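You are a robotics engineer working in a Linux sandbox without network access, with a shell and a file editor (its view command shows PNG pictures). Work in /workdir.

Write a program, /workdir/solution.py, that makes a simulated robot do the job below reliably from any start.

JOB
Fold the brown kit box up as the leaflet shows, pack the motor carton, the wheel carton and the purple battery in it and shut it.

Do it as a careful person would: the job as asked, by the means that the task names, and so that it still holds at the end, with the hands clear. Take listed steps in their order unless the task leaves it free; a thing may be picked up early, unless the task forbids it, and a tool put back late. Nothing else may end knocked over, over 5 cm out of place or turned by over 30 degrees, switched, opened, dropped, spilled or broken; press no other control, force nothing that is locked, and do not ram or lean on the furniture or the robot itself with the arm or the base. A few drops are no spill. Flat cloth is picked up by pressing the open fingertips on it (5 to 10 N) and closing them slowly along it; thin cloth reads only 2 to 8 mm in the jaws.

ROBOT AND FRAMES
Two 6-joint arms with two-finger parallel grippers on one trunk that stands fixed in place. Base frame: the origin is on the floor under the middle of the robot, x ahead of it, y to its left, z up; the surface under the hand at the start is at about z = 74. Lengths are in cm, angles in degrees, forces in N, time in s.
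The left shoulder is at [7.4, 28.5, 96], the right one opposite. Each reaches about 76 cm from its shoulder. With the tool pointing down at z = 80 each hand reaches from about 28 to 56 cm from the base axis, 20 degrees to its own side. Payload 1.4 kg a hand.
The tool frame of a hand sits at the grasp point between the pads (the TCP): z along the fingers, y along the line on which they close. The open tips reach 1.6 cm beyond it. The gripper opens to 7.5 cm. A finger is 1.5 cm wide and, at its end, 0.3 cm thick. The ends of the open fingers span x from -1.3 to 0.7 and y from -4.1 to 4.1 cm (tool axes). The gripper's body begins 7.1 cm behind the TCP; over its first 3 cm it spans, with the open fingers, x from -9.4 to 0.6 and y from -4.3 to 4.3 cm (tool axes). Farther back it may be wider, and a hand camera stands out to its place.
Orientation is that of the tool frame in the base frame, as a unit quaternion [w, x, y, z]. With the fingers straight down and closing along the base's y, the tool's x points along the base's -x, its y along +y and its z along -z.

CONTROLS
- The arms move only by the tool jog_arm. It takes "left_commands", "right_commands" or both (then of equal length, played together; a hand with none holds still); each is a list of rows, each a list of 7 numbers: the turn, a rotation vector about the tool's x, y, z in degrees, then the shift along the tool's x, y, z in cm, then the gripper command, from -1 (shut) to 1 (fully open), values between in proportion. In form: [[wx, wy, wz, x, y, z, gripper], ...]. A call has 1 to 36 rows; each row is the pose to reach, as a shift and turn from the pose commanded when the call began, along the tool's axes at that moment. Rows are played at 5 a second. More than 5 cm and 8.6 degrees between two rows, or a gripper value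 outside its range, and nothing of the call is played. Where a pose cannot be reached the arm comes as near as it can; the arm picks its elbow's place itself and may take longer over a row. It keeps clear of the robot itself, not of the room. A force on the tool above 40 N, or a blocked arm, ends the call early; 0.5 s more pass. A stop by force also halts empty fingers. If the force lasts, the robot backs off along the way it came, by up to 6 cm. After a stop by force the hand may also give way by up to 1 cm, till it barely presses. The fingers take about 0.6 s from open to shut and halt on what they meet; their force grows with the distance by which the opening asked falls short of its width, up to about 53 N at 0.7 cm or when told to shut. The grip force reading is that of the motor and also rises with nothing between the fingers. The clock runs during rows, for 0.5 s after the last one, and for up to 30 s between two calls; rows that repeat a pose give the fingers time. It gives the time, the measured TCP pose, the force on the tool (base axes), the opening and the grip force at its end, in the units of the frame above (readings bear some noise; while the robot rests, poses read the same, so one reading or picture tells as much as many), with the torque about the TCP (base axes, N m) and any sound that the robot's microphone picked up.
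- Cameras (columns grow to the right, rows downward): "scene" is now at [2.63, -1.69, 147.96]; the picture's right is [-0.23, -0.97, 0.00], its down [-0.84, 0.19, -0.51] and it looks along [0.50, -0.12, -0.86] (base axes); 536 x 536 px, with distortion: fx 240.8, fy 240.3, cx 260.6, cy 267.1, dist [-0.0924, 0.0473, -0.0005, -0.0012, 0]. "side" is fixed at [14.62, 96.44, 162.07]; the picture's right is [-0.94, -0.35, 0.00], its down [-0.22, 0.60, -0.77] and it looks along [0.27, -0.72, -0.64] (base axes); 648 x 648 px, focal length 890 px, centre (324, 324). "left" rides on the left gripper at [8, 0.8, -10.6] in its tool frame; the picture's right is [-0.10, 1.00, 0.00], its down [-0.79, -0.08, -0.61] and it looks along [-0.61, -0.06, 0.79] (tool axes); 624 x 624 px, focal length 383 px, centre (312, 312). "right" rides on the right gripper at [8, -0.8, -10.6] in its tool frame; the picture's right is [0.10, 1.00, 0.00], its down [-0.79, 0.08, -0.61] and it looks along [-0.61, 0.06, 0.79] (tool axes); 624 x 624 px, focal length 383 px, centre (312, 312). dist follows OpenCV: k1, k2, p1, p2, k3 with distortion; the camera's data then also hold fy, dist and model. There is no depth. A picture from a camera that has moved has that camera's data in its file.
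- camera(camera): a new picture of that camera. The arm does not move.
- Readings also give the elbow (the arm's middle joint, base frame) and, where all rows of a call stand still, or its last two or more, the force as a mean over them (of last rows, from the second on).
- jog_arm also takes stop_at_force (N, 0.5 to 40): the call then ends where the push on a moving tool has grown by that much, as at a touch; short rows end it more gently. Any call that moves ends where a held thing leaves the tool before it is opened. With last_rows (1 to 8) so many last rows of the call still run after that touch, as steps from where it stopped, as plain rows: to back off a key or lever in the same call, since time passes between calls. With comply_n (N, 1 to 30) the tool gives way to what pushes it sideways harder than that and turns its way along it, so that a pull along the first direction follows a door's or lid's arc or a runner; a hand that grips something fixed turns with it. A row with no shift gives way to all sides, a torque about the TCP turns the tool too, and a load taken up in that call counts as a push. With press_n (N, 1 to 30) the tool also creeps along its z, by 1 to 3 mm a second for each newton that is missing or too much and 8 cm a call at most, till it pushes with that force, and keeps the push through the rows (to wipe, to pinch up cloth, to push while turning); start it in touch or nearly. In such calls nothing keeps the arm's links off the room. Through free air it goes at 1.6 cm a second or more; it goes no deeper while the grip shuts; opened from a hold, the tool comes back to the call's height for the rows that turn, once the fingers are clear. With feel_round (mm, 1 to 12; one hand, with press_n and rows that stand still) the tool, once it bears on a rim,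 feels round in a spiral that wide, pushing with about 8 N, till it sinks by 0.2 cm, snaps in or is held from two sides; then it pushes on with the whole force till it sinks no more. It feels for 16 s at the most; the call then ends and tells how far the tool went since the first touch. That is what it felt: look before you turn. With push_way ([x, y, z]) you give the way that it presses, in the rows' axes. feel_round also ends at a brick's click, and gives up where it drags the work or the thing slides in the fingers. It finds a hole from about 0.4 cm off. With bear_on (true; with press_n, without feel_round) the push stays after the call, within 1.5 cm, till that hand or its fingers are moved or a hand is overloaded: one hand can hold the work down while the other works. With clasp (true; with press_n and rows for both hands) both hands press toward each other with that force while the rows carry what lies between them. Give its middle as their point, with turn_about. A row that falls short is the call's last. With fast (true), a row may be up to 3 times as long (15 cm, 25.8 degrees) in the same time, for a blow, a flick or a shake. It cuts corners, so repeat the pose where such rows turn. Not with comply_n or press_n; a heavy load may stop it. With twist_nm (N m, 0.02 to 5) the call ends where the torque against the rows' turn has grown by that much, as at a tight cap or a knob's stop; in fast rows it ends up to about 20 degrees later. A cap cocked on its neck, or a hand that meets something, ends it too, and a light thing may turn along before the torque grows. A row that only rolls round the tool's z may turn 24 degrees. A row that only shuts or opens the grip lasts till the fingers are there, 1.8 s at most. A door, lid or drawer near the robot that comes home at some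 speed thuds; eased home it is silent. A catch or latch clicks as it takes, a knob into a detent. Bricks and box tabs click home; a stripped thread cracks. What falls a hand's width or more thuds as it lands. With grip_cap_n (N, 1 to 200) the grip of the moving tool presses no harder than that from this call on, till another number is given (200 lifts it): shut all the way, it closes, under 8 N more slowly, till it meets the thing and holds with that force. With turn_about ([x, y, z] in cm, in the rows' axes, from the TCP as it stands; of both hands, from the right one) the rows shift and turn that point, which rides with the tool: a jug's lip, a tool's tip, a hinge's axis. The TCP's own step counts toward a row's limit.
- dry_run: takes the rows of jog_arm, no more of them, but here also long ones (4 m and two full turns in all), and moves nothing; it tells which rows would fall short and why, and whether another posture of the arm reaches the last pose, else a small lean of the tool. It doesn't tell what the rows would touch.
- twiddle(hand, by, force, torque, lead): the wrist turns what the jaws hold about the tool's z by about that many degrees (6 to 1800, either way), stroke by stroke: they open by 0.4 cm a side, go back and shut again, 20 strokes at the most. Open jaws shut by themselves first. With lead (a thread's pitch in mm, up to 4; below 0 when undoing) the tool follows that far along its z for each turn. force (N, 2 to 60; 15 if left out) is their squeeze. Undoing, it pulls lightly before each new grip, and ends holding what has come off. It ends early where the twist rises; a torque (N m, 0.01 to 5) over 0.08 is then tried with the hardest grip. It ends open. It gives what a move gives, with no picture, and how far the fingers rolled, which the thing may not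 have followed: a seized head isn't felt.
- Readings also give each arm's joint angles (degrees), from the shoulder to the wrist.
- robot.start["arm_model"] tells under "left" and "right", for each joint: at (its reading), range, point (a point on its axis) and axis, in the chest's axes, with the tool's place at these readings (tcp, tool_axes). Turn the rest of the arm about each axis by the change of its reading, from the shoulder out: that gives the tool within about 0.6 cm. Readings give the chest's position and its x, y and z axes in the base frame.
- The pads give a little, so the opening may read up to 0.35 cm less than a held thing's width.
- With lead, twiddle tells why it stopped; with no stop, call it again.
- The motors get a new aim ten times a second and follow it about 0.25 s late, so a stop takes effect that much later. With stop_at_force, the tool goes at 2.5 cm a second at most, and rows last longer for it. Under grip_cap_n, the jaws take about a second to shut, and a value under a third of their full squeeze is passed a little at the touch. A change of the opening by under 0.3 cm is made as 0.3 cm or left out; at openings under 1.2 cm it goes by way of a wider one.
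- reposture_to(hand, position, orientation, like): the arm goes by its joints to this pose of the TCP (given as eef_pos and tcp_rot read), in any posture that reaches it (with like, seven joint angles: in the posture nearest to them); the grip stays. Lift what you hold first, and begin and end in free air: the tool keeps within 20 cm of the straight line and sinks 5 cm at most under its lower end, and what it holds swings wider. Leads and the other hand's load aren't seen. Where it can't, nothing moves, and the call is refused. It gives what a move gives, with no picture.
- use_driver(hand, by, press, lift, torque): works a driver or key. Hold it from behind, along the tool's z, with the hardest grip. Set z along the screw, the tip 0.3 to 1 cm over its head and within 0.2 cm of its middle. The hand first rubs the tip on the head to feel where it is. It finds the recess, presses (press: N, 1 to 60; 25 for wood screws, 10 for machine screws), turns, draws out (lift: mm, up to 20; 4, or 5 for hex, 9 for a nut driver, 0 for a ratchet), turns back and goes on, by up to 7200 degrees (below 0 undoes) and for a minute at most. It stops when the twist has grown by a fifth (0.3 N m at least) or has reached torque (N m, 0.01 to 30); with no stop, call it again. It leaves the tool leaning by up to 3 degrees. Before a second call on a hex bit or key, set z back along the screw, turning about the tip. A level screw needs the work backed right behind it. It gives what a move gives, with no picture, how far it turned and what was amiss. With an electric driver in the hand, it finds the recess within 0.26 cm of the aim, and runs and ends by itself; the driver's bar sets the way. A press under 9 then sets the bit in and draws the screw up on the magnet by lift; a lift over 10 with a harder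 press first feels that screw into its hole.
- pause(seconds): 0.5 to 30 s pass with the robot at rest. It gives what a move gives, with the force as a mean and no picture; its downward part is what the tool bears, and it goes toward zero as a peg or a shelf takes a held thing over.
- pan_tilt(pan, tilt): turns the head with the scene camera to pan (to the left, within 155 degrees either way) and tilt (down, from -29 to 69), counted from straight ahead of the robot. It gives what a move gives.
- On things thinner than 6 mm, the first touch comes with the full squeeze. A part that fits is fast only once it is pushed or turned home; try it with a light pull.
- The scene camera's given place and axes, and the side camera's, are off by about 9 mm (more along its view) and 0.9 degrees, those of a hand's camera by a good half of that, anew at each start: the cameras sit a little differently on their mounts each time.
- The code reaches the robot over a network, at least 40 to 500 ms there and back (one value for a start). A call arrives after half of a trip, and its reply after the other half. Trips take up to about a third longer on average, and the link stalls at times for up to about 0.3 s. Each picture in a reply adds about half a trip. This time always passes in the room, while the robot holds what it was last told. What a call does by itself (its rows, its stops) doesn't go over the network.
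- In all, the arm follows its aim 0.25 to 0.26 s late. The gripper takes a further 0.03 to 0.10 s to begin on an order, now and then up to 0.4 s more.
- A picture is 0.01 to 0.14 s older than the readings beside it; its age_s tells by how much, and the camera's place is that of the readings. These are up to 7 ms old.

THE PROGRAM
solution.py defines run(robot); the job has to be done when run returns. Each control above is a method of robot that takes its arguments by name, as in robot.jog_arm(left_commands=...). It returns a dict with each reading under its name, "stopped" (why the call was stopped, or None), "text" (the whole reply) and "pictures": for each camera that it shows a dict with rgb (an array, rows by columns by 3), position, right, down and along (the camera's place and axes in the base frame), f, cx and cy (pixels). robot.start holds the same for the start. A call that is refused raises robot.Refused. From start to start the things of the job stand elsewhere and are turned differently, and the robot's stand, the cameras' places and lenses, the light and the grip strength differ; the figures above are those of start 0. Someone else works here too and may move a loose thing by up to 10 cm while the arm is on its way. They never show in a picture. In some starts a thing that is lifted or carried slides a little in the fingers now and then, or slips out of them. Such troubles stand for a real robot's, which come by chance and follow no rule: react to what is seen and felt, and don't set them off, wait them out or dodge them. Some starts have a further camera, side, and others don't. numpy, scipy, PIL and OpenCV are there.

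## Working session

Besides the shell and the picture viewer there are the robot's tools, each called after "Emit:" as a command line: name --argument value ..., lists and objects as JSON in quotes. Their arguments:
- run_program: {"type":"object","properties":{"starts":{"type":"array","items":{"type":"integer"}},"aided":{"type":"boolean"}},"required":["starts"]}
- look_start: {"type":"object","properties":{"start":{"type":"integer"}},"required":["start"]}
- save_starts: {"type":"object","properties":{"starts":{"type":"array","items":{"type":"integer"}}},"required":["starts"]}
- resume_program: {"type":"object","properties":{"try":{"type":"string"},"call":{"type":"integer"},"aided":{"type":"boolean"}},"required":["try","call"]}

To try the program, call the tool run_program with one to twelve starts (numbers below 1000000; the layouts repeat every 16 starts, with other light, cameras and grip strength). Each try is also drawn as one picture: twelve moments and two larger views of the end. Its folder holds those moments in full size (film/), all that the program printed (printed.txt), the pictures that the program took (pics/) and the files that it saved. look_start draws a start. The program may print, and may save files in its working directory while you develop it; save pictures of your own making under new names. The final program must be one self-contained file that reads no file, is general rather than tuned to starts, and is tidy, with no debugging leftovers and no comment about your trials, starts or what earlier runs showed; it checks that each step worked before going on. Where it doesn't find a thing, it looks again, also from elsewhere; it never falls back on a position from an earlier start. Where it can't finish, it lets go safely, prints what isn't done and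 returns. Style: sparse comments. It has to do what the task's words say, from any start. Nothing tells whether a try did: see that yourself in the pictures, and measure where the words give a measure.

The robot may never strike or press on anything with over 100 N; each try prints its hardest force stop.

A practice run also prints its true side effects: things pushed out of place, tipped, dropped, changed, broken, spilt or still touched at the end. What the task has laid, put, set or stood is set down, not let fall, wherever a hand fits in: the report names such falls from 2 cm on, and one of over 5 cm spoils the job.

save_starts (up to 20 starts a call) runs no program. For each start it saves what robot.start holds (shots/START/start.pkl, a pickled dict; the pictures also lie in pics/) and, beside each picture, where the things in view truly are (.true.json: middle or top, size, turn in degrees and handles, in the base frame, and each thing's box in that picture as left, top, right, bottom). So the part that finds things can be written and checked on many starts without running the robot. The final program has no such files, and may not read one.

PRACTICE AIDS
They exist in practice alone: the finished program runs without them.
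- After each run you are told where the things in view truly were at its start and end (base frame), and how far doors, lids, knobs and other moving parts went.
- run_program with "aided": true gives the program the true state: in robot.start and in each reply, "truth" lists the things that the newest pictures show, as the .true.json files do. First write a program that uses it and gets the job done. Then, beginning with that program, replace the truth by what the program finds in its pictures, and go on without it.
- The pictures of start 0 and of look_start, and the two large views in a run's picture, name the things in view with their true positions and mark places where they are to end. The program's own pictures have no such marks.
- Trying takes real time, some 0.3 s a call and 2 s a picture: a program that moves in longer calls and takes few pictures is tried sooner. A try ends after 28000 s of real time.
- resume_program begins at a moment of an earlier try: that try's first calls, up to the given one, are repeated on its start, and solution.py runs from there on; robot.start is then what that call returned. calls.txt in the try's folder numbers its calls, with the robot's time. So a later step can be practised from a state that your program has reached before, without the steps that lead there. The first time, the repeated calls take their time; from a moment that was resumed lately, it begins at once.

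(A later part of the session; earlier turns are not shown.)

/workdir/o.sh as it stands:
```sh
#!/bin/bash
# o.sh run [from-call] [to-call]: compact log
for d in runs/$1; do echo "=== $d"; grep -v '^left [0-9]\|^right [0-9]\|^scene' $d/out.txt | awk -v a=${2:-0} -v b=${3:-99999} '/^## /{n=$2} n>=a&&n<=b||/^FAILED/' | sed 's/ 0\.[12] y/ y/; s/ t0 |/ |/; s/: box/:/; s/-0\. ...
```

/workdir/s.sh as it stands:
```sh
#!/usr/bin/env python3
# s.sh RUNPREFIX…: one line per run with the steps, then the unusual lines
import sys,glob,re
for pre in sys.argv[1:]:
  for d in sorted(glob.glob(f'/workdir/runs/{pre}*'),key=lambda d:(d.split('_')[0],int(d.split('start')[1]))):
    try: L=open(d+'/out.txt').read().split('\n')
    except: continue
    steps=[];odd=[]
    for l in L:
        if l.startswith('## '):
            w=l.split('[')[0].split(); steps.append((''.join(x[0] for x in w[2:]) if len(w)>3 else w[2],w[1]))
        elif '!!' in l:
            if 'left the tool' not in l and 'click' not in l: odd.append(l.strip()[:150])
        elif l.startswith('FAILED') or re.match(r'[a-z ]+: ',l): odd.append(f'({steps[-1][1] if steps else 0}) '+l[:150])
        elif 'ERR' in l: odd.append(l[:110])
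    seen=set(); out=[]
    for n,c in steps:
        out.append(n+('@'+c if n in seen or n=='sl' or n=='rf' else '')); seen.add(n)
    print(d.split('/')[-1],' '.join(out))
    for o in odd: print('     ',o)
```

```bash
cd /workdir; ./s.sh 156; ./o.sh 156_start111
```

```text
156_start100 sfs bsr sns rsl bsl tow ffel ffer sf rf@196 fbe rb fwl fwl@281 fwl@300 fwr pwl pwr rb@377 ff pmc pwc ppb ppb@458 sl@473
      (260) fold wing left: the left wing was missed
      (281) fold wing left: the left wing was missed
      (445) pack purple battery: the purple battery is not in the fingers
156_start101 sfs rsr bsr tow sns rsl bsl ffel tow@174 ffer sf rf@231 fbe rb fwl fwr pwl pwr rb@371 ff mb pmc pwc ppb sl@469
156_start102 sfs rsr bsr tow sns rsl bsl tow@148 ffel ffer sf rf@225 fbe fbe@273 rb fwl fwr pwl pwr rb@387 ff mb pmc pwc ppb sl@487
156_start103 sfs rsr bsr sns rsl bsl ffel ffer sf rf@193 fbe rb fwl fwr pwl pwr rb@333 ff pmc pwc pwc@404 ppb sl@440
      (388) pack wheel carton: the wheel carton is not in the fingers
156_start104 sfs sfs@50 rsr bsr tow sns tow@132 rsl bsr@161 tow@179 tow@195 bsl tow@229 ffel tow@265 ffer tow@301 sf tow@338 rf@354 fbe rb fwl fwr pwl pwr rb@498 ff pmc pwc ppb sl@584
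      !! 39 stopped in row 6 (left hand): the force on the tool passed its limit at 40 N (the readings are from after the stop); the commanded pose is now t
      (35) start far side: stopped in row 6 (left hand): the force on the tool passed its limit at 40 N (the readings are from after the stop); the commanded pos
156_start105 sfs rsr bsr drag bsr@97 sns rsl bsl tow ffel ffer sf rf@245 fbe rb fwl fwr pwl pwr rb@387 ff pmc pwc ppb sl@472
      !! 69 stopped in row 14 (left hand): the force on the tool passed its limit at 40 N (the readings are from after the stop); the commanded pose is now 
      (62) bend side right: stopped in row 14 (left hand): the force on the tool passed its limit at 40 N (the readings are from after the stop); the commanded p
156_start106 sfs rsr bsr sns rsl bsl ffel ffer sf rf@193 fbe rb fwl fwr pwl pwr rb@335 ff pmc pwc ppb sl@422
156_start107 sfs rsr bsr sns rsl tow bsl ffel ffer sf rf@209 fbe rb fwl fwr pwl pwr rb@346 ff pmc pwc ppb sl@429
156_start108 drag sfs rsr bsr sns rsl bsl ffel ffer sf rf@204 fbe rb fwl fwl@285 fwr pwl pwr rb@364 ff pmc pwc ppb sl@449
      (264) fold wing left: the left wing was missed
156_start109 drag drag@46 sfs drag@71 drag@82 rsr bsr sns rsl bsl ffel ffer sf rf@237 fbe rb fwl fwr pwl pwr rb@379 ff pmc pwc ppb sl@467
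156_start110 sfs rsr bsr tow sns rsl bsl tow@148 ffel ffer sf rf@225 fbe rb fwl fwr pwl pwr rb@368 ff mb pmc pwc ppb sl@464
156_start111 
      !! 38 stopped in row 16 (right hand): the force on the tool passed its limit at 40 N (the readings are from after the stop); the commanded pose is now
      (0) survey: stopped in row 16 (right hand): the force on the tool passed its limit at 40 N (the readings are from after the stop); the commanded pose is n
      (0) FAILED the flat box could not be brought into reach and measured ['begin:2095', 'survey:892']
=== runs/156_start111
[6 16s] dragged: 0.8 -1.4 y4 |  | l 12.5,-6.1,0.2 e 0.5,-0.1,-0.1 F -1,0,-7 g 0/44 | r -2.0,17.1,1.0 e -0.7,-0.2,0.7 F 3,-1,-13 g 0/45
[11 34s] dragged: 1.2 -0.8 y7 |  | l 12.3,3.4,0.2 e 0.2,0.3,-0.1 F -0,-0,-7 g 0/39 | r -11.0,3.8,1.1 e -0.2,-1.4,0.8 F 2,1,-12 g 0/45
[16 52s] dragged: 6.4 0.1 y28 |  | l 4.2,12.2,0.2 e -0.3,0.6,-0.1 F 0,-1,-8 g 0/45 | r -9.7,0.6,1.1 e 2.0,-4.5,0.8 F -0,6,-10 g 0/41
[21 70s] dragged: 9.8 1.3 y31 |  | l 3.8,18.2,0.1 e -0.8,0.7,-0.2 F 1,-1,-7 g 0/41 | r -9.2,1.3,1.1 e 2.9,-3.8,0.8 F -2,6,-9 g 0/40
[26 90s] dragged: 12.9 1.9 y31 |  | l 4.4,23.7,0.1 e -0.4,0.4,-0.2 F 0,-0,-6 g 0/45 | r -9.0,1.7,1.1 e 3.5,-3.2,0.8 F -3,5,-10 g 0/45
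[33 113s] dragged: 15.1 3.2 y37 |  | l 3.4,23.9,0.2 e -0.5,0.4,-0.1 F 0,-1,-8 g 0/41 | r -10.5,-5.4,1.1 e 3.8,-2.5,0.8 F -3,5,-10 g 0/45
   !! 38 stopped in row 16 (right hand): the force on the tool passed its limit at 40 N (the readings are from after the stop)
survey: stopped in row 16 (right hand): the force on the tool passed its limit at 40 N (the readings are from after the stop)
[46 152s] dragged: 15.2 3.1 y36 |  | l 3.5,23.5,0.1 e -0.6,0.3,-0.2 F 0,-0,-7 g 0/42 | r -10.4,-5.4,1.0 e 3.6,-2.2,0.7 F -3,4,-9 g 0/42
[52 173s] dragged: 15.6 3.2 y37 |  | l 3.6,23.5,0.1 e -0.5,0.3,-0.2 F 0,-0,-7 g 0/44 | r -10.2,-5.4,1.1 e 3.8,-2.3,0.8 F -3,5,-9 g 0/45
[58 194s] dragged: 15.4 3.1 y36 |  | l 3.7,23.4,0.2 e -0.3,0.2,-0.1 F 0,-0,-7 g 0/44 | r -10.4,-5.4,1.0 e 3.7,-2.3,0.7 F -3,5,-10 g 0/42
[64 216s] dragged: 15.4 3.1 y36 |  | l 3.7,23.5,0.1 e -0.3,0.2,-0.2 F 0,-0,-7 g 0/40 | r -10.3,-5.4,1.0 e 3.8,-2.3,0.7 F -3,5,-9 g 0/45
[70 237s] dragged: 15.5 3.1 y36 |  | l 3.8,23.4,0.1 e -0.2,0.1,-0.2 F 0,-0,-6 g 0/41 | r -10.2,-5.5,1.1 e 3.8,-2.3,0.8 F -3,5,-9 g 0/44
FAILED the flat box could not be brought into reach and measured ['begin:2095', 'survey:892']
peak MB 126 cpu 18
```

View /workdir/runs/156_start111/film.png

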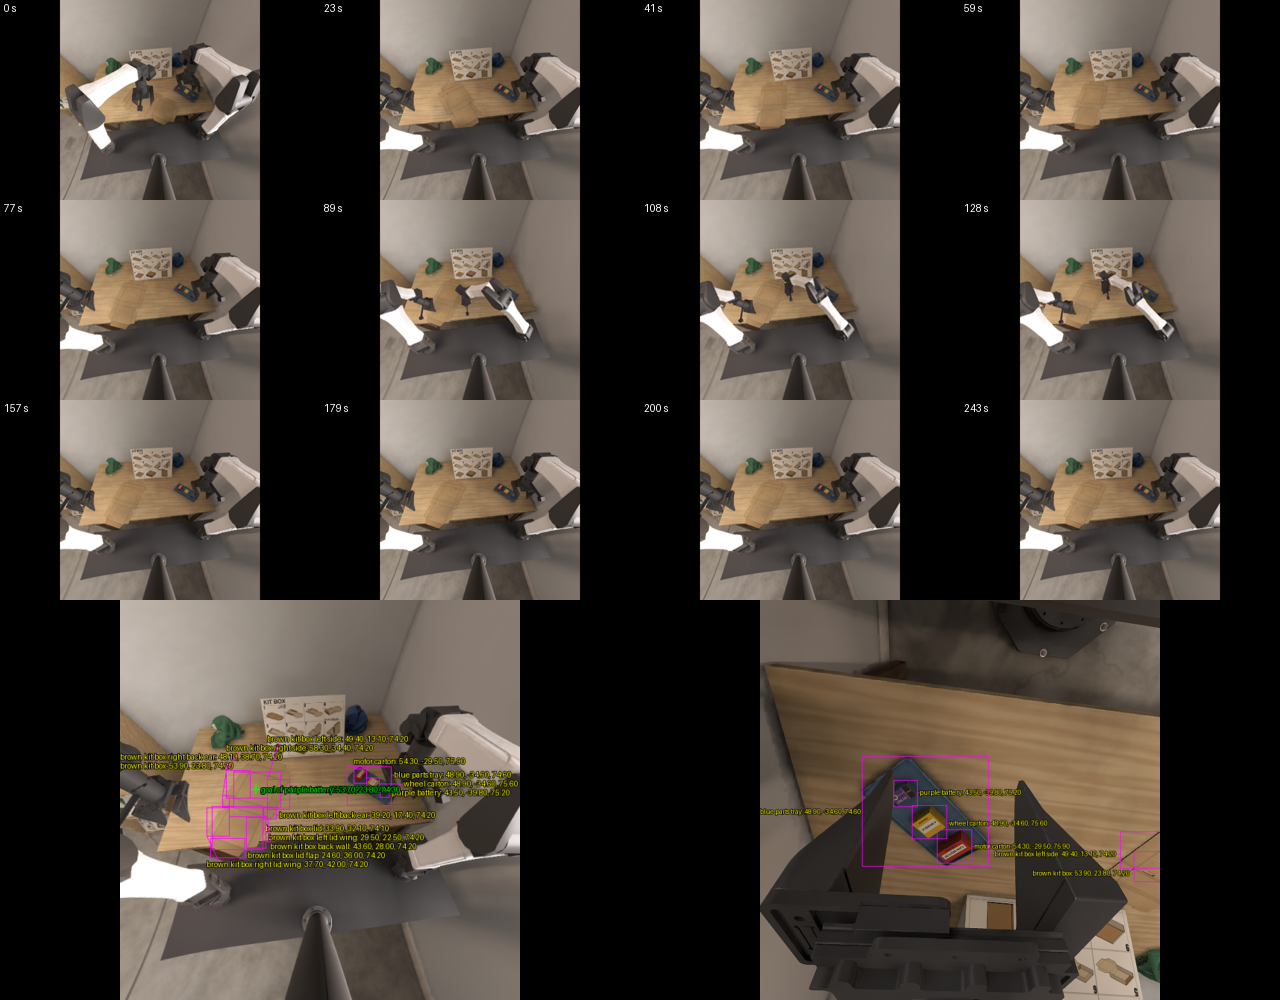

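```bash
cd /workdir; sed -n 49,229p dev/sight.py
```

```text
def fit_blank(view, guesses, spread, sigmas, least=0.85):
    """The camera's pose over the flat blank: score, pose, and the information on shifts and turns about a point ahead of it."""
    best = None
    ahead = view.R[:, 2] * 15
    for x, y, yaw in guesses:
        B = rot(Z, yaw)
        pivot, arm, R = B.T @ (view.p + ahead - (x, y, TABLE)), -B.T @ ahead, B.T @ view.R
        state = lambda d: ([(pivot + d[:3] + turned(d[3:]) @ arm, turned(d[3:]) @ R)], {})
        d, info, _, (score,) = refine([view], state, np.zeros(6), spread, sigmas)
        if best is None or score.sum() > best[0].sum():
            best = score, state(d)[0][0], info
    return best if len(best[0]) > 50 and best[0].mean() > least else None


def find_blank(body):
    """The flat blank as the scene camera places it, the view, and that camera's pose in the blank's frame."""
    for pan, tilt, least in (None, None, 0.85), (10, 55, 0.8), (25, 62, 0.8), (-10, 62, 0.75), (10, 62, 0.55):
        if pan is not None:
            body.call('pan_tilt', pan=pan, tilt=tilt)
        view = body.view('scene')
        guesses = search(view, V(42, 8, TABLE), 26, np.arange(-180, 180, 2), 3)
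        fit = fit_blank(view, guesses, V(3, 3, 1, 0.7, 0.7, 3), (2, 1.5, 1, 1), least)
        if fit:
            p, R = fit[1]
            yaw = rotvec(view.R @ R.T)[2]
            aside = rot(Z, yaw) @ (p - R[:, 2] * p[2] / R[2, 2])
            return Box(*(view.ground(view.K[:2, 2], TABLE) - aside)[:2], yaw), view, fit[1]
    raise Trouble('the flat box was not found')


def fingertips(arm, views):
    """The ends of the open fingers in the picture and on the tool. The hand is dark in every view, and is masked from now on."""
    red = np.max([cv2.GaussianBlur(v.rgb[..., 0].astype(np.float32), (0, 0), 0.5) for v in views], 0)
    arm.blind = cv2.dilate((red < 0.58 * np.median(red[:len(red) // 3])).astype(np.uint8), np.ones((11, 11))) > 0
    ends, found = np.array([(0.5, s * (OPEN / 2 + 0.15), 1.55) for s in (-1, 1)]), []
    for corner in views[0].project(ends, views[0].eye).astype(int) - 40:
        w = cv2.resize(red[corner[1]:corner[1] + 90, corner[0]:corner[0] + 80], None, fx=4, fy=4, interpolation=cv2.INTER_CUBIC)
        dark = w < (np.percentile(w[200:], 5) + np.median(w[:200])) / 2
        labels = cv2.connectedComponents(cv2.morphologyEx(dark.astype(np.uint8), cv2.MORPH_OPEN, np.ones((9, 9))))[1]
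        ys, xs = np.nonzero(labels == np.bincount(labels[-1], minlength=2)[1:].argmax() + 1)
        if not len(ys):
            raise Trouble('a fingertip does not show in its camera')
        found.append(corner + V(xs[ys < ys.min() + 16].mean() + 0.5, ys.min()) / 4 - 0.5)
    return np.array(found), ends


def survey_poses(arm, box, count):
    """Poses over the blank that differ widely in their joints, the first looking straight down."""
    poses = []
    for v, out, across, roll in itertools.product((-6, 8), (0.1, 0.5, 0.9), (-0.5, 0, 0.5), (-90, -45, 0, 45, 90)):
        target = box.at(0, v, 0)
        radial = unit(target - (6, 30 * SIDE[arm.name], TABLE))
        R = tool(radial * out + np.cross(Z, radial) * across - Z, rot(Z, roll) @ -radial)
        aim = Aim(target - R[:, 2] * 11 / math.sqrt(-R[2, 2]) - R[:, 0] * 2, R, OPEN)
        parts = aim.p + np.array([(8, 0, -12), (-9, 0, -12), (0, 0, -20)]) @ R.T
        if arm.free(aim, 12) and parts[:, 0].min() > 24 and parts[:, 2].min() > TABLE + 10:
            poses.append((aim, arm.joints(aim), (R @ V(-0.3, 0, 0.95))[2]))
    if len(poses) < count:
        raise Trouble(f'the box is out of the {arm.name} hand\'s reach')
    chosen = [min(poses, key=lambda p: p[2])]
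    while len(chosen) < count:
        chosen.append(max(poses, key=lambda p: min(np.linalg.norm((p[1] - c[1]) * (2, 2, 2, 1, 1, 0.6)) for c in chosen)))
    return [c[0] for c in chosen]


def adjust(body, box, rough, sightings, tips):
    """Fits the joints' errors, the cameras' mounts and the blank's place to all that was seen."""
    def misses(x):
        B, out = rot(Z, x[2]), [(x[:3] - rough) / (1.5, 1.5, 0.9)]
        for h, errors in zip(HANDS, x[3:].reshape(2, 12)):
            out.append(errors / np.repeat([3.5, 0.5, 0.5], [6, 3, 3]))
            for view, (p, R), weight in sightings[h]:
                P, C = view.arm.camera(view.q, view.eye, errors[:6], errors[6:])
                P, C = B.T @ (P - (*x[:2], TABLE)), B.T @ C
                out.append(weight @ np.r_[P + 15 * C[:, 2] - p - 15 * R[:, 2], rotvec(C @ R.T)])
            if h in tips:
                view, pixels, ends = tips[h]
                out.append((view.project(ends, (view.eye[0] + errors[6:9], turned(errors[9:]) @ view.eye[1])) - pixels).ravel())
        return np.concatenate(out)
    x = np.concatenate([box.place] + [np.r_[a.offset, a.mount] for a in body.arm.values()])
    x = least_squares(misses, x, loss='soft_l1', f_scale=2.0, x_scale='jac', max_nfev=30).x
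    box.move(*x[:3])
    for arm, errors in zip(body.arm.values(), x[3:].reshape(2, 12)):
        arm.offset, arm.mount = errors[:6], errors[6:]
        arm.aim = Aim(*fk(arm.name, arm.sent - arm.way * arm.slack + arm.sag + arm.offset), arm.aim.gap, at=np.zeros(3)).on(TIP)
    return misses(x)


def calibrate(body, box):
    rough, sightings, tips = box.place, {h: [] for h in HANDS}, {}
    for h, arm in body.arm.items():
        views = []
        for aim in survey_poses(arm, box, 10):
            body.swing(**{h: aim})
            view = body.view(h)
            views.append(view)
            fit = fit_blank(view, [box.place], V(1, 1, 1, 2, 2, 2), (6, 4, 3, 2, 1.5, 1)) if sightings[h] else None
            fit = fit or fit_blank(view, search(view, box.o, 7, box.place[2] + np.arange(-12, 13, 1.5), 4), V(3, 3, 3, 6, 6, 3), (10, 8, 6, 4, 3, 2, 1.5, 1, 1))
            if fit:
                noise = np.linalg.inv(fit[2] + 1e-3 * np.eye(6)) + np.diag(np.repeat([0.12, 0.3], 3) ** 2)
                sightings[h].append((view, fit[1], np.linalg.cholesky(np.linalg.inv(noise)).T))
                if len(sightings[h]) >= 6:
                    tips[h] = (view, *fingertips(arm, views))
                m = adjust(body, box, rough, sightings, tips)
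                print(h, len(fit[0]), round(fit[0].mean(), 2), 'rms', np.sqrt((m ** 2).mean()).round(2), arm.offset.round(1), arm.mount.round(2), box.place.round(2))  #DEV
            else: print(h, 'missed')  #DEV
            if h in tips:
                break
        else:
            raise Trouble(f'the {h} camera did not make out the flat box')
        body.swing(**{h: PARKED[h]})


class Table:
    """The x of the table's near edge and of the leaflet's foot, the y of its right end, and the places that other things cover."""
    ys = np.arange(-62, 66, 0.5)

    def __init__(s, view, box):
        P = np.stack(np.broadcast_arrays(*np.meshgrid(np.arange(12, 80, 0.5), s.ys), TABLE), -1)
        red, blue = (view.sample(view.rgb[..., k].astype(np.float32), view.project(P)) + 8 for k in (0, 2))
        warm = 1 - blue / red
        usual = lambda a: np.median(a[(abs(P[..., 0] - box.o[0]) < 8) & (warm > 0.25)])
        wood = (warm > 0.7 * usual(warm)) & (red > 0.4 * usual(red))
        uncovered = (abs(box.local(P)[..., :2] - (0, 7.4)) > (15.5, 28)).any(-1) & (P[..., 1] > -42)
        rise = np.maximum(cv2.filter2D(red - blue, -1, V(-1, -1, 0, 1, 1)[None]), 0) * uncovered
        lines = itertools.product(np.arange(12, 56, 0.5), np.arange(-0.16, 0.161, 0.01))
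        column, _ = max(lines, key=lambda l: rise[np.arange(len(s.ys)), np.round(l[0] + l[1] * (s.ys - 12)).astype(int)].sum())
        s.edge = max(P[0, 0, 0] + column / 2, STAND[0] + 6)
        bare = ((warm > 0.85 * usual(warm)) & wood & (P[..., 0] > s.edge)).sum(1) > 12
        s.end = s.ys[s.ys < -38][~bare[s.ys < -38]].max(initial=-62)
        beside = (P[..., 0] > s.edge + 1) & (abs(P[..., 1] - 5) < 41) & (abs(box.local(P)[..., :2] - (0, 7.4)) > (12, 25)).any(-1)
        solid = lambda mask: cv2.morphologyEx((mask & beside).astype(np.uint8), cv2.MORPH_OPEN, np.ones((3, 3))) > 0
        white = solid((warm < 0.7 * usual(warm)) & (blue > 1.3 * usual(blue)) & (P[..., 0] > 44))
        s.things = P[solid(warm < 0.1) | white][:, :2]
        labels = cv2.connectedComponents(white.astype(np.uint8))[1]
        leaflet = labels == np.bincount(labels[white], minlength=2)[1:].argmax() + 1
        s.foot = cv2.erode(np.where(leaflet, P[..., 0], 200).min(1), np.ones((17, 1))).ravel()

    def clearance(s, points):
        """How far the points keep from a wall at the table's end and from the leaflet, which leans back and is 27 cm high."""
        x, y, z = (points - TABLE * Z).T
        return np.minimum(np.maximum((np.interp(y, s.ys, s.foot) - x) * 0.88 + z * 0.47, z - 27), y - s.end + 3)

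    def gap(s, place, low, high):
        """How far the things keep from a rectangle in the frame of a box at that place; below zero if they reach into it."""
        q = (s.things - place[:2]) @ rot(Z, place[2])[:2, :2]
        return np.maximum(low - q, q - high).max(1).min(initial=9)

    def spot(s, box, x, y, near, low, high):
        """The place closest to (x, y) that lies `near` behind the edge and has the rectangle free; None if the box stands about as well."""
        def cost(p, spare=0.0):
            short = np.maximum(V(s.edge + near - p[0], -s.gap(p, low, high)) + spare, 0)
            return ((p[0] - x) / 3) ** 2 + ((p[1] - y) / 3.5) ** 2 + (((p[2] + 180) % 360 - 180) / 5) ** 2 + (short * (short + 1.5)).sum()
        best = min((V(a, b, 0) for a in np.arange(32, 46.1, 0.5) for b in np.arange(4, 19.1, 0.5)), key=lambda p: cost(p, 0.6))
        return best if cost(box.place) > cost(best) + 1.5 + 1.5 * box.shoves ** 2 else None


def survey(body):
    """Finds the blank and draws it to where it will be folded; there it serves to calibrate the arms and the cameras."""
    for h in HANDS:
        body.settle(h, PARKED[h])
    for _ in range(12):
        box, view, _ = find_blank(body)
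        body.use(Table(view, box))
        before, goal = box.place, tray_place(body, box)
        print('scene', before, goal)  #DEV
        try:
            if goal is not None and off(box, goal, 3, 9):
                drag(body, box, goal)
            else:
                calibrate(body, box)
                again, view, (p, R) = find_blank(body)
                if not off(again, before, 0.8, 1.5):
                    body.head = view.p, view.R = box.at(p), box.R @ R
                    body.use(Table(view, box))
                    return box
        except Trouble as why:
            print(f'survey: {why}')
            body.recover()
        body.swing(**PARKED)
    raise Trouble('the flat box could not be brought into reach and measured')
```

```bash
cd /workdir && wc -l dev/{kin,model,see,body,sight,look,item,job,pack,main,debug}.py && sed -n 1,110p dev/job.py
```

```text
   104 dev/kin.py
    84 dev/model.py
   183 dev/see.py
   292 dev/body.py
   229 dev/sight.py
   182 dev/look.py
   100 dev/item.py
   612 dev/job.py
   105 dev/pack.py
    93 dev/main.py
   179 dev/debug.py
  2163 total


OTHER = {'left': 'right', 'right': 'left'}
WORKER = {'left': 'right', 'right': 'left'}  # the hand that folds each side wall
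P = {}  #DEV
SLIP = 1.15  # the fingertips travel that much farther than the card they drag
LOCKED = {'front wall': 89.5, 'wall top': 84.2, 'inner wall': 95.5, 'left side': 91, 'right side': 91, 'left front ear': 89.6, 'right front ear': 89.6}
sin, cos = lambda a: math.sin(math.radians(a)), lambda a: math.cos(math.radians(a))


class Crease:
    """A crease in the box's frame at a place along it, with the way out along the flat panel and the way it folds."""
    def __init__(s, box, name, along, length):
        parent, hinge, _ = PANELS[name]
        R, t = frames(box.angles)[parent]
        n = V(*hinge[2:], 0)
        s.o = R @ (V(hinge[0], hinge[1], CARD / 2) + abs(np.cross(n, Z)) * along) + t
        s.n, s.up, s.length, s.name = R @ n, R @ Z, length, name
        s.t = np.cross(s.n, s.up)

    def way(s, angle):
        return s.n * cos(angle) + s.up * sin(angle)

    def at(s, angle, radius=None):
        """A point on the outer face of the panel, folded that far."""
        return s.o + s.way(angle) * (radius or s.length) - s.way(angle + 90) * CARD / 2


def leaning(hand, degrees, out=0):
    """The fingers lean away from the other hand and close across the box."""
    return tool(V(math.tan(math.radians(out)), -SIDE[hand] * math.tan(math.radians(degrees)), -1), SIDE[hand] * Y)


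def drag(body, box, goal):
    """Slides the blank under a fingertip of each hand, a limited way towards the goal."""
    table = body.table
    middle = lambda place: V(*Box(*place).at(0, 7.4, 0)[:2], place[2])
    here, way = middle(box.place), middle(goal) - middle(box.place)
    way[2] = (way[2] + 180) % 360 - 180
    way[2] = np.clip(way[2], -36, 36)
    span = np.abs(np.array([(12, 20), (8, 26.5)]) @ [abs(cos(here[2] + way[2])), abs(sin(here[2] + way[2]))]).max()
    if span > 21:
        way[0] = np.clip(table.things[abs(table.things[:, 1] - here[1]) < 14, 0].min(initial=80) - 30, table.edge + 8, 42) - here[0]
    way[:2] *= min(1, 12 / max(np.linalg.norm(way[:2]), 1))
    stages = [Box(*(m[:2] - rot(Z, m[2])[:2, 1] * 7.4), m[2]) for m in (here + way * t for t in np.linspace(0, SLIP, 5))]
    spots = [(u, v) for u in (-4, 0, 4) for v in (-6, 0, 6, 12, 18, 24)]
    spots += [(u, v) for u in (-11.5, 11.5) for v in (-4, 4) if abs(box.place[2]) > 45]
    choices = {}
    for h in HANDS:
        arm, R = body.arm[h], tool(V(0.15, -0.3 * SIDE[h], -1), -X)
        tracks = [[Aim(b.at(*spot, CARD), R) for b in stages] for spot in spots]
        choices[h] = [(t, min(20, *map(arm.margin, t[::4]))) for t in tracks
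                      if all(a.p[0] > table.edge + 2 and arm.free(arm.reachable(a, 7)) for a in t[::2])]
    merit = lambda left, right: min(24, *(a.p[1] - b.p[1] for a, b in zip(left[0], right[0]))) + 0.2 * max(min(left[1], right[1]), -30)
    pair = max(itertools.product(*choices.values()), key=lambda p: merit(*p), default=None)
    if pair is None:
        raise Trouble('the blank is out of reach')
    paths = {}
    for h, (track, _) in zip(HANDS, pair):
        a, b = track[0], track[-1]
        pull = 7 * (0.5 * (b.p - a.p) / max(np.linalg.norm(b.p - a.p), 1) - Z)
        paths[h] = [a.shifted(7 * Z), a, a.but(F=-7 * Z), *(t.but(F=pull) for t in track), b.but(F=pull), b.but(F=-7 * Z), b, b.shifted(4 * Z)]
    body.swing(**{h: p[0] for h, p in paths.items()})
    body.go(**{h: p[1:-2] for h, p in paths.items()}, step=1)
    box.move(*(box.place + (stages[-1].place - box.place) / SLIP))
    state(body, box, 'dragged', *HANDS)  #DEV
    body.go(**{h: p[-2:] for h, p in paths.items()}, step=1)


def holder(box, hand, u, v, lean=40, turn=0, gap=4.0):
    """The aim that sets a hand on the card and presses it down lightly."""
    return box.aim((u, v, CARD), rot(Z, turn) @ leaning(hand, lean), gap, -9 * Z, V(0.6, 0, 1.6))


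def push(body, hand, aims, hold, press=18, **options):
    """One hand goes through the aims while the other holds the card down against it; both end with a light load."""
    held = [hold.but(F=-press * Z - a.F * (0.6, 0.6, 0)) for a in aims[:-1]]
    body.go(**{hand: aims, OTHER[hand]: held + [hold]}, **options)


def land(body, hand, aims, hold):
    """Brings one hand down through the aims and sets the other on the card."""
    body.swing(**{hand: aims[0].eased(5 * Z), OTHER[hand]: hold.eased(5 * Z)})
    body.go(**{hand: aims, OTHER[hand]: [hold.eased(), hold]}, step=1.2)


def leave(body, rise=6):
    body.go(**{h: [a.aim.eased(), a.aim.eased(rise * Z)] for h, a in body.arm.items()}, step=1.5)


def start_far_side(body, box, along=2.9):
    """Starts the far wall's crease by pushing on the edge of its back ear: bent up, the ear is a lever."""
    c, gap = Crease(box, 'right side', 8.33, 4.55), 5.0
    R = rot(c.t, -8) @ leaning('left', 32)
    pad = V(0.6, np.sign(R[:, 1] @ c.n) * gap / 2, 1.6)

    def aim(wall, ear, inward, across, below=0.0):
        edge = c.at(wall) + along * (Y * cos(ear) + c.way(wall + 90) * sin(ear))
        return box.aim(edge - below * Z, R, gap, c.way(wall + 90) * across - c.way(wall) * inward, pad)
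    hold = holder(box, 'right', -6.5, 7.3 + along, 37, np.interp(box.place[0], (32, 38), (-17, -40)))
    out = box.R @ c.n
    beside = aim(0, 0, 0, -2).shifted(0.6 * out)
    engage = [aim(0, 0, 4, -4)] + [aim(0, 0, 8, -5)] * 3 + [aim(0, 0, 8, -1)]
    land(body, 'left', [beside.eased(Z), beside], hold)
    state(body, box, 'landed', 'left')  #DEV
    if box.angles['right back ear'] < 12:
        push(body, 'left', engage + [aim(3, 7, 7, 1), aim(8, 24, 6, 2), aim(10, 50, 5, 2), aim(10, 50, 0, 0).shifted(Z)], hold, step=0.7)
        state(body, box, 'ear', 'left')  #DEV
        body.go(left=[aim(10, 50, 0, 0).shifted(2 * out + Z), beside.eased(Z + 0.3 * out), beside], step=1.2)
        state(body, box, 'again', 'left')  #DEV
```

```bash
cd /workdir && cat dev/sight.py
```

```text
PARKED = {'left': Aim((27, 42, 98), DOWN, OPEN), 'right': Aim((27, -32, 98), DOWN, OPEN)}


class Box:
    """Where the box is believed to stand, and how far each panel is folded."""
    def __init__(s, *place):
        s.angles, s.tries, s.shoves = {n: 0.0 for n in NAMES[1:]}, collections.Counter(), 0
        s.move(*place)

    def move(s, x, y, yaw, tilt=0.0):
        """The tilt is about the front wall's foot."""
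        s.place, s.tilt, s.R = V(x, y, yaw), tilt, rot(Z, yaw) @ rot(X, tilt)
        s.o = V(x, y, TABLE) + (s.R - rot(Z, yaw)) @ V(0, 8.8, 0)

    def moved(s, *place):
        other = Box(*place)
        other.angles, other.tries, other.shoves = dict(s.angles), s.tries, s.shoves
        return other

    def way_to(s, goal):
        here = V(*s.place, s.tilt)
        return [s.moved(*(here + (V(*goal, 0)[:4] - here) * t)) for t in np.linspace(0, 1, 6)[1:]]

    def folded(s, angles):
        other = s.moved(*s.place, s.tilt)
        other.angles.update(angles)
        return other

    def outline(s):
        return placed(s.angles)[2] @ s.R.T + s.o

    def at(s, *uvw):
        return s.o + s.R @ np.ravel(uvw)

    def local(s, p):
        return (p - s.o) @ s.R

    def aim(s, p, R, gap=0.0, F=(0, 0, 0), at=TIP):
        return Aim(s.at(p), s.R @ R, gap, s.R @ F, at)


def off(box, goal, reach, turn):
    d = box.place - goal[:3]
    return np.hypot(*d[:2]) > reach or abs((d[2] + 180) % 360 - 180) > turn


def fit_blank(view, guesses, spread, sigmas, least=0.85):
    """The camera's pose over the flat blank: score, pose, and the information on shifts and turns about a point ahead of it."""
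    best = None
    ahead = view.R[:, 2] * 15
    for x, y, yaw in guesses:
        B = rot(Z, yaw)
        pivot, arm, R = B.T @ (view.p + ahead - (x, y, TABLE)), -B.T @ ahead, B.T @ view.R
        state = lambda d: ([(pivot + d[:3] + turned(d[3:]) @ arm, turned(d[3:]) @ R)], {})
        d, info, _, (score,) = refine([view], state, np.zeros(6), spread, sigmas)
        if best is None or score.sum() > best[0].sum():
            best = score, state(d)[0][0], info
    return best if len(best[0]) > 50 and best[0].mean() > least else None


def find_blank(body):
    """The flat blank as the scene camera places it, the view, and that camera's pose in the blank's frame."""
    for pan, tilt, least in (None, None, 0.85), (10, 55, 0.8), (25, 62, 0.8), (-10, 62, 0.75), (10, 62, 0.55):
        if pan is not None:
            body.call('pan_tilt', pan=pan, tilt=tilt)
        view = body.view('scene')
        guesses = search(view, V(42, 8, TABLE), 26, np.arange(-180, 180, 2), 3)
        fit = fit_blank(view, guesses, V(3, 3, 1, 0.7, 0.7, 3), (2, 1.5, 1, 1), least)
        if fit:
            p, R = fit[1]
            yaw = rotvec(view.R @ R.T)[2]
            aside = rot(Z, yaw) @ (p - R[:, 2] * p[2] / R[2, 2])
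            return Box(*(view.ground(view.K[:2, 2], TABLE) - aside)[:2], yaw), view, fit[1]
    raise Trouble('the flat box was not found')


def fingertips(arm, views):
    """The ends of the open fingers in the picture and on the tool. The hand is dark in every view, and is masked from now on."""
    red = np.max([cv2.GaussianBlur(v.rgb[..., 0].astype(np.float32), (0, 0), 0.5) for v in views], 0)
    arm.blind = cv2.dilate((red < 0.58 * np.median(red[:len(red) // 3])).astype(np.uint8), np.ones((11, 11))) > 0
    ends, found = np.array([(0.5, s * (OPEN / 2 + 0.15), 1.55) for s in (-1, 1)]), []
    for corner in views[0].project(ends, views[0].eye).astype(int) - 40:
        w = cv2.resize(red[corner[1]:corner[1] + 90, corner[0]:corner[0] + 80], None, fx=4, fy=4, interpolation=cv2.INTER_CUBIC)
        dark = w < (np.percentile(w[200:], 5) + np.median(w[:200])) / 2
        labels = cv2.connectedComponents(cv2.morphologyEx(dark.astype(np.uint8), cv2.MORPH_OPEN, np.ones((9, 9))))[1]
        ys, xs = np.nonzero(labels == np.bincount(labels[-1], minlength=2)[1:].argmax() + 1)
        if not len(ys):
            raise Trouble('a fingertip does not show in its camera')
        found.append(corner + V(xs[ys < ys.min() + 16].mean() + 0.5, ys.min()) / 4 - 0.5)
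    return np.array(found), ends


def survey_poses(arm, box, count):
    """Poses over the blank that differ widely in their joints, the first looking straight down."""
    poses = []
    for v, out, across, roll in itertools.product((-6, 8), (0.1, 0.5, 0.9), (-0.5, 0, 0.5), (-90, -45, 0, 45, 90)):
        target = box.at(0, v, 0)
        radial = unit(target - (6, 30 * SIDE[arm.name], TABLE))
        R = tool(radial * out + np.cross(Z, radial) * across - Z, rot(Z, roll) @ -radial)
        aim = Aim(target - R[:, 2] * 11 / math.sqrt(-R[2, 2]) - R[:, 0] * 2, R, OPEN)
        parts = aim.p + np.array([(8, 0, -12), (-9, 0, -12), (0, 0, -20)]) @ R.T
        if arm.free(aim, 12) and parts[:, 0].min() > 24 and parts[:, 2].min() > TABLE + 10:
            poses.append((aim, arm.joints(aim), (R @ V(-0.3, 0, 0.95))[2]))
    if len(poses) < count:
        raise Trouble(f'the box is out of the {arm.name} hand\'s reach')
    chosen = [min(poses, key=lambda p: p[2])]
    while len(chosen) < count:
        chosen.append(max(poses, key=lambda p: min(np.linalg.norm((p[1] - c[1]) * (2, 2, 2, 1, 1, 0.6)) for c in chosen)))
    return [c[0] for c in chosen]


def adjust(body, box, rough, sightings, tips):
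    """Fits the joints' errors, the cameras' mounts and the blank's place to all that was seen."""
    def misses(x):
        B, out = rot(Z, x[2]), [(x[:3] - rough) / (1.5, 1.5, 0.9)]
        for h, errors in zip(HANDS, x[3:].reshape(2, 12)):
            out.append(errors / np.repeat([3.5, 0.5, 0.5], [6, 3, 3]))
            for view, (p, R), weight in sightings[h]:
                P, C = view.arm.camera(view.q, view.eye, errors[:6], errors[6:])
                P, C = B.T @ (P - (*x[:2], TABLE)), B.T @ C
                out.append(weight @ np.r_[P + 15 * C[:, 2] - p - 15 * R[:, 2], rotvec(C @ R.T)])
            if h in tips:
                view, pixels, ends = tips[h]
                out.append((view.project(ends, (view.eye[0] + errors[6:9], turned(errors[9:]) @ view.eye[1])) - pixels).ravel())
        return np.concatenate(out)
    x = np.concatenate([box.place] + [np.r_[a.offset, a.mount] for a in body.arm.values()])
    x = least_squares(misses, x, loss='soft_l1', f_scale=2.0, x_scale='jac', max_nfev=30).x
    box.move(*x[:3])
    for arm, errors in zip(body.arm.values(), x[3:].reshape(2, 12)):
        arm.offset, arm.mount = errors[:6], errors[6:]
        arm.aim = Aim(*fk(arm.name, arm.sent - arm.way * arm.slack + arm.sag + arm.offset), arm.aim.gap, at=np.zeros(3)).on(TIP)
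    return misses(x)


def calibrate(body, box):
    rough, sightings, tips = box.place, {h: [] for h in HANDS}, {}
    for h, arm in body.arm.items():
        views = []
        for aim in survey_poses(arm, box, 10):
            body.swing(**{h: aim})
            view = body.view(h)
            views.append(view)
            fit = fit_blank(view, [box.place], V(1, 1, 1, 2, 2, 2), (6, 4, 3, 2, 1.5, 1)) if sightings[h] else None
            fit = fit or fit_blank(view, search(view, box.o, 7, box.place[2] + np.arange(-12, 13, 1.5), 4), V(3, 3, 3, 6, 6, 3), (10, 8, 6, 4, 3, 2, 1.5, 1, 1))
            if fit:
                noise = np.linalg.inv(fit[2] + 1e-3 * np.eye(6)) + np.diag(np.repeat([0.12, 0.3], 3) ** 2)
                sightings[h].append((view, fit[1], np.linalg.cholesky(np.linalg.inv(noise)).T))
                if len(sightings[h]) >= 6:
                    tips[h] = (view, *fingertips(arm, views))
                m = adjust(body, box, rough, sightings, tips)
                print(h, len(fit[0]), round(fit[0].mean(), 2), 'rms', np.sqrt((m ** 2).mean()).round(2), arm.offset.round(1), arm.mount.round(2), box.place.round(2))  #DEV
            else: print(h, 'missed')  #DEV
            if h in tips:
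                break
        else:
            raise Trouble(f'the {h} camera did not make out the flat box')
        body.swing(**{h: PARKED[h]})


class Table:
    """The x of the table's near edge and of the leaflet's foot, the y of its right end, and the places that other things cover."""
    ys = np.arange(-62, 66, 0.5)

    def __init__(s, view, box):
        P = np.stack(np.broadcast_arrays(*np.meshgrid(np.arange(12, 80, 0.5), s.ys), TABLE), -1)
        red, blue = (view.sample(view.rgb[..., k].astype(np.float32), view.project(P)) + 8 for k in (0, 2))
        warm = 1 - blue / red
        usual = lambda a: np.median(a[(abs(P[..., 0] - box.o[0]) < 8) & (warm > 0.25)])
        wood = (warm > 0.7 * usual(warm)) & (red > 0.4 * usual(red))
        uncovered = (abs(box.local(P)[..., :2] - (0, 7.4)) > (15.5, 28)).any(-1) & (P[..., 1] > -42)
        rise = np.maximum(cv2.filter2D(red - blue, -1, V(-1, -1, 0, 1, 1)[None]), 0) * uncovered
        lines = itertools.product(np.arange(12, 56, 0.5), np.arange(-0.16, 0.161, 0.01))
        column, _ = max(lines, key=lambda l: rise[np.arange(len(s.ys)), np.round(l[0] + l[1] * (s.ys - 12)).astype(int)].sum())
        s.edge = max(P[0, 0, 0] + column / 2, STAND[0] + 6)
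        bare = ((warm > 0.85 * usual(warm)) & wood & (P[..., 0] > s.edge)).sum(1) > 12
        s.end = s.ys[s.ys < -38][~bare[s.ys < -38]].max(initial=-62)
        beside = (P[..., 0] > s.edge + 1) & (abs(P[..., 1] - 5) < 41) & (abs(box.local(P)[..., :2] - (0, 7.4)) > (12, 25)).any(-1)
        solid = lambda mask: cv2.morphologyEx((mask & beside).astype(np.uint8), cv2.MORPH_OPEN, np.ones((3, 3))) > 0
        white = solid((warm < 0.7 * usual(warm)) & (blue > 1.3 * usual(blue)) & (P[..., 0] > 44))
        s.things = P[solid(warm < 0.1) | white][:, :2]
        labels = cv2.connectedComponents(white.astype(np.uint8))[1]
        leaflet = labels == np.bincount(labels[white], minlength=2)[1:].argmax() + 1
        s.foot = cv2.erode(np.where(leaflet, P[..., 0], 200).min(1), np.ones((17, 1))).ravel()

    def clearance(s, points):
        """How far the points keep from a wall at the table's end and from the leaflet, which leans back and is 27 cm high."""
        x, y, z = (points - TABLE * Z).T
        return np.minimum(np.maximum((np.interp(y, s.ys, s.foot) - x) * 0.88 + z * 0.47, z - 27), y - s.end + 3)

    def gap(s, place, low, high):
        """How far the things keep from a rectangle in the frame of a box at that place; below zero if they reach into it."""
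        q = (s.things - place[:2]) @ rot(Z, place[2])[:2, :2]
        return np.maximum(low - q, q - high).max(1).min(initial=9)

    def spot(s, box, x, y, near, low, high):
        """The place closest to (x, y) that lies `near` behind the edge and has the rectangle free; None if the box stands about as well."""
        def cost(p, spare=0.0):
            short = np.maximum(V(s.edge + near - p[0], -s.gap(p, low, high)) + spare, 0)
            return ((p[0] - x) / 3) ** 2 + ((p[1] - y) / 3.5) ** 2 + (((p[2] + 180) % 360 - 180) / 5) ** 2 + (short * (short + 1.5)).sum()
        best = min((V(a, b, 0) for a in np.arange(32, 46.1, 0.5) for b in np.arange(4, 19.1, 0.5)), key=lambda p: cost(p, 0.6))
        return best if cost(box.place) > cost(best) + 1.5 + 1.5 * box.shoves ** 2 else None


def survey(body):
    """Finds the blank and draws it to where it will be folded; there it serves to calibrate the arms and the cameras."""
    for h in HANDS:
        body.settle(h, PARKED[h])
    for _ in range(12):
        box, view, _ = find_blank(body)
        body.use(Table(view, box))
        before, goal = box.place, tray_place(body, box)
        print('scene', before, goal)  #DEV
        try:
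            if goal is not None and off(box, goal, 3, 9):
                drag(body, box, goal)
            else:
                calibrate(body, box)
                again, view, (p, R) = find_blank(body)
                if not off(again, before, 0.8, 1.5):
                    body.head = view.p, view.R = box.at(p), box.R @ R
                    body.use(Table(view, box))
                    return box
        except Trouble as why:
            print(f'survey: {why}')
            body.recover()
        body.swing(**PARKED)
    raise Trouble('the flat box could not be brought into reach and measured')
```

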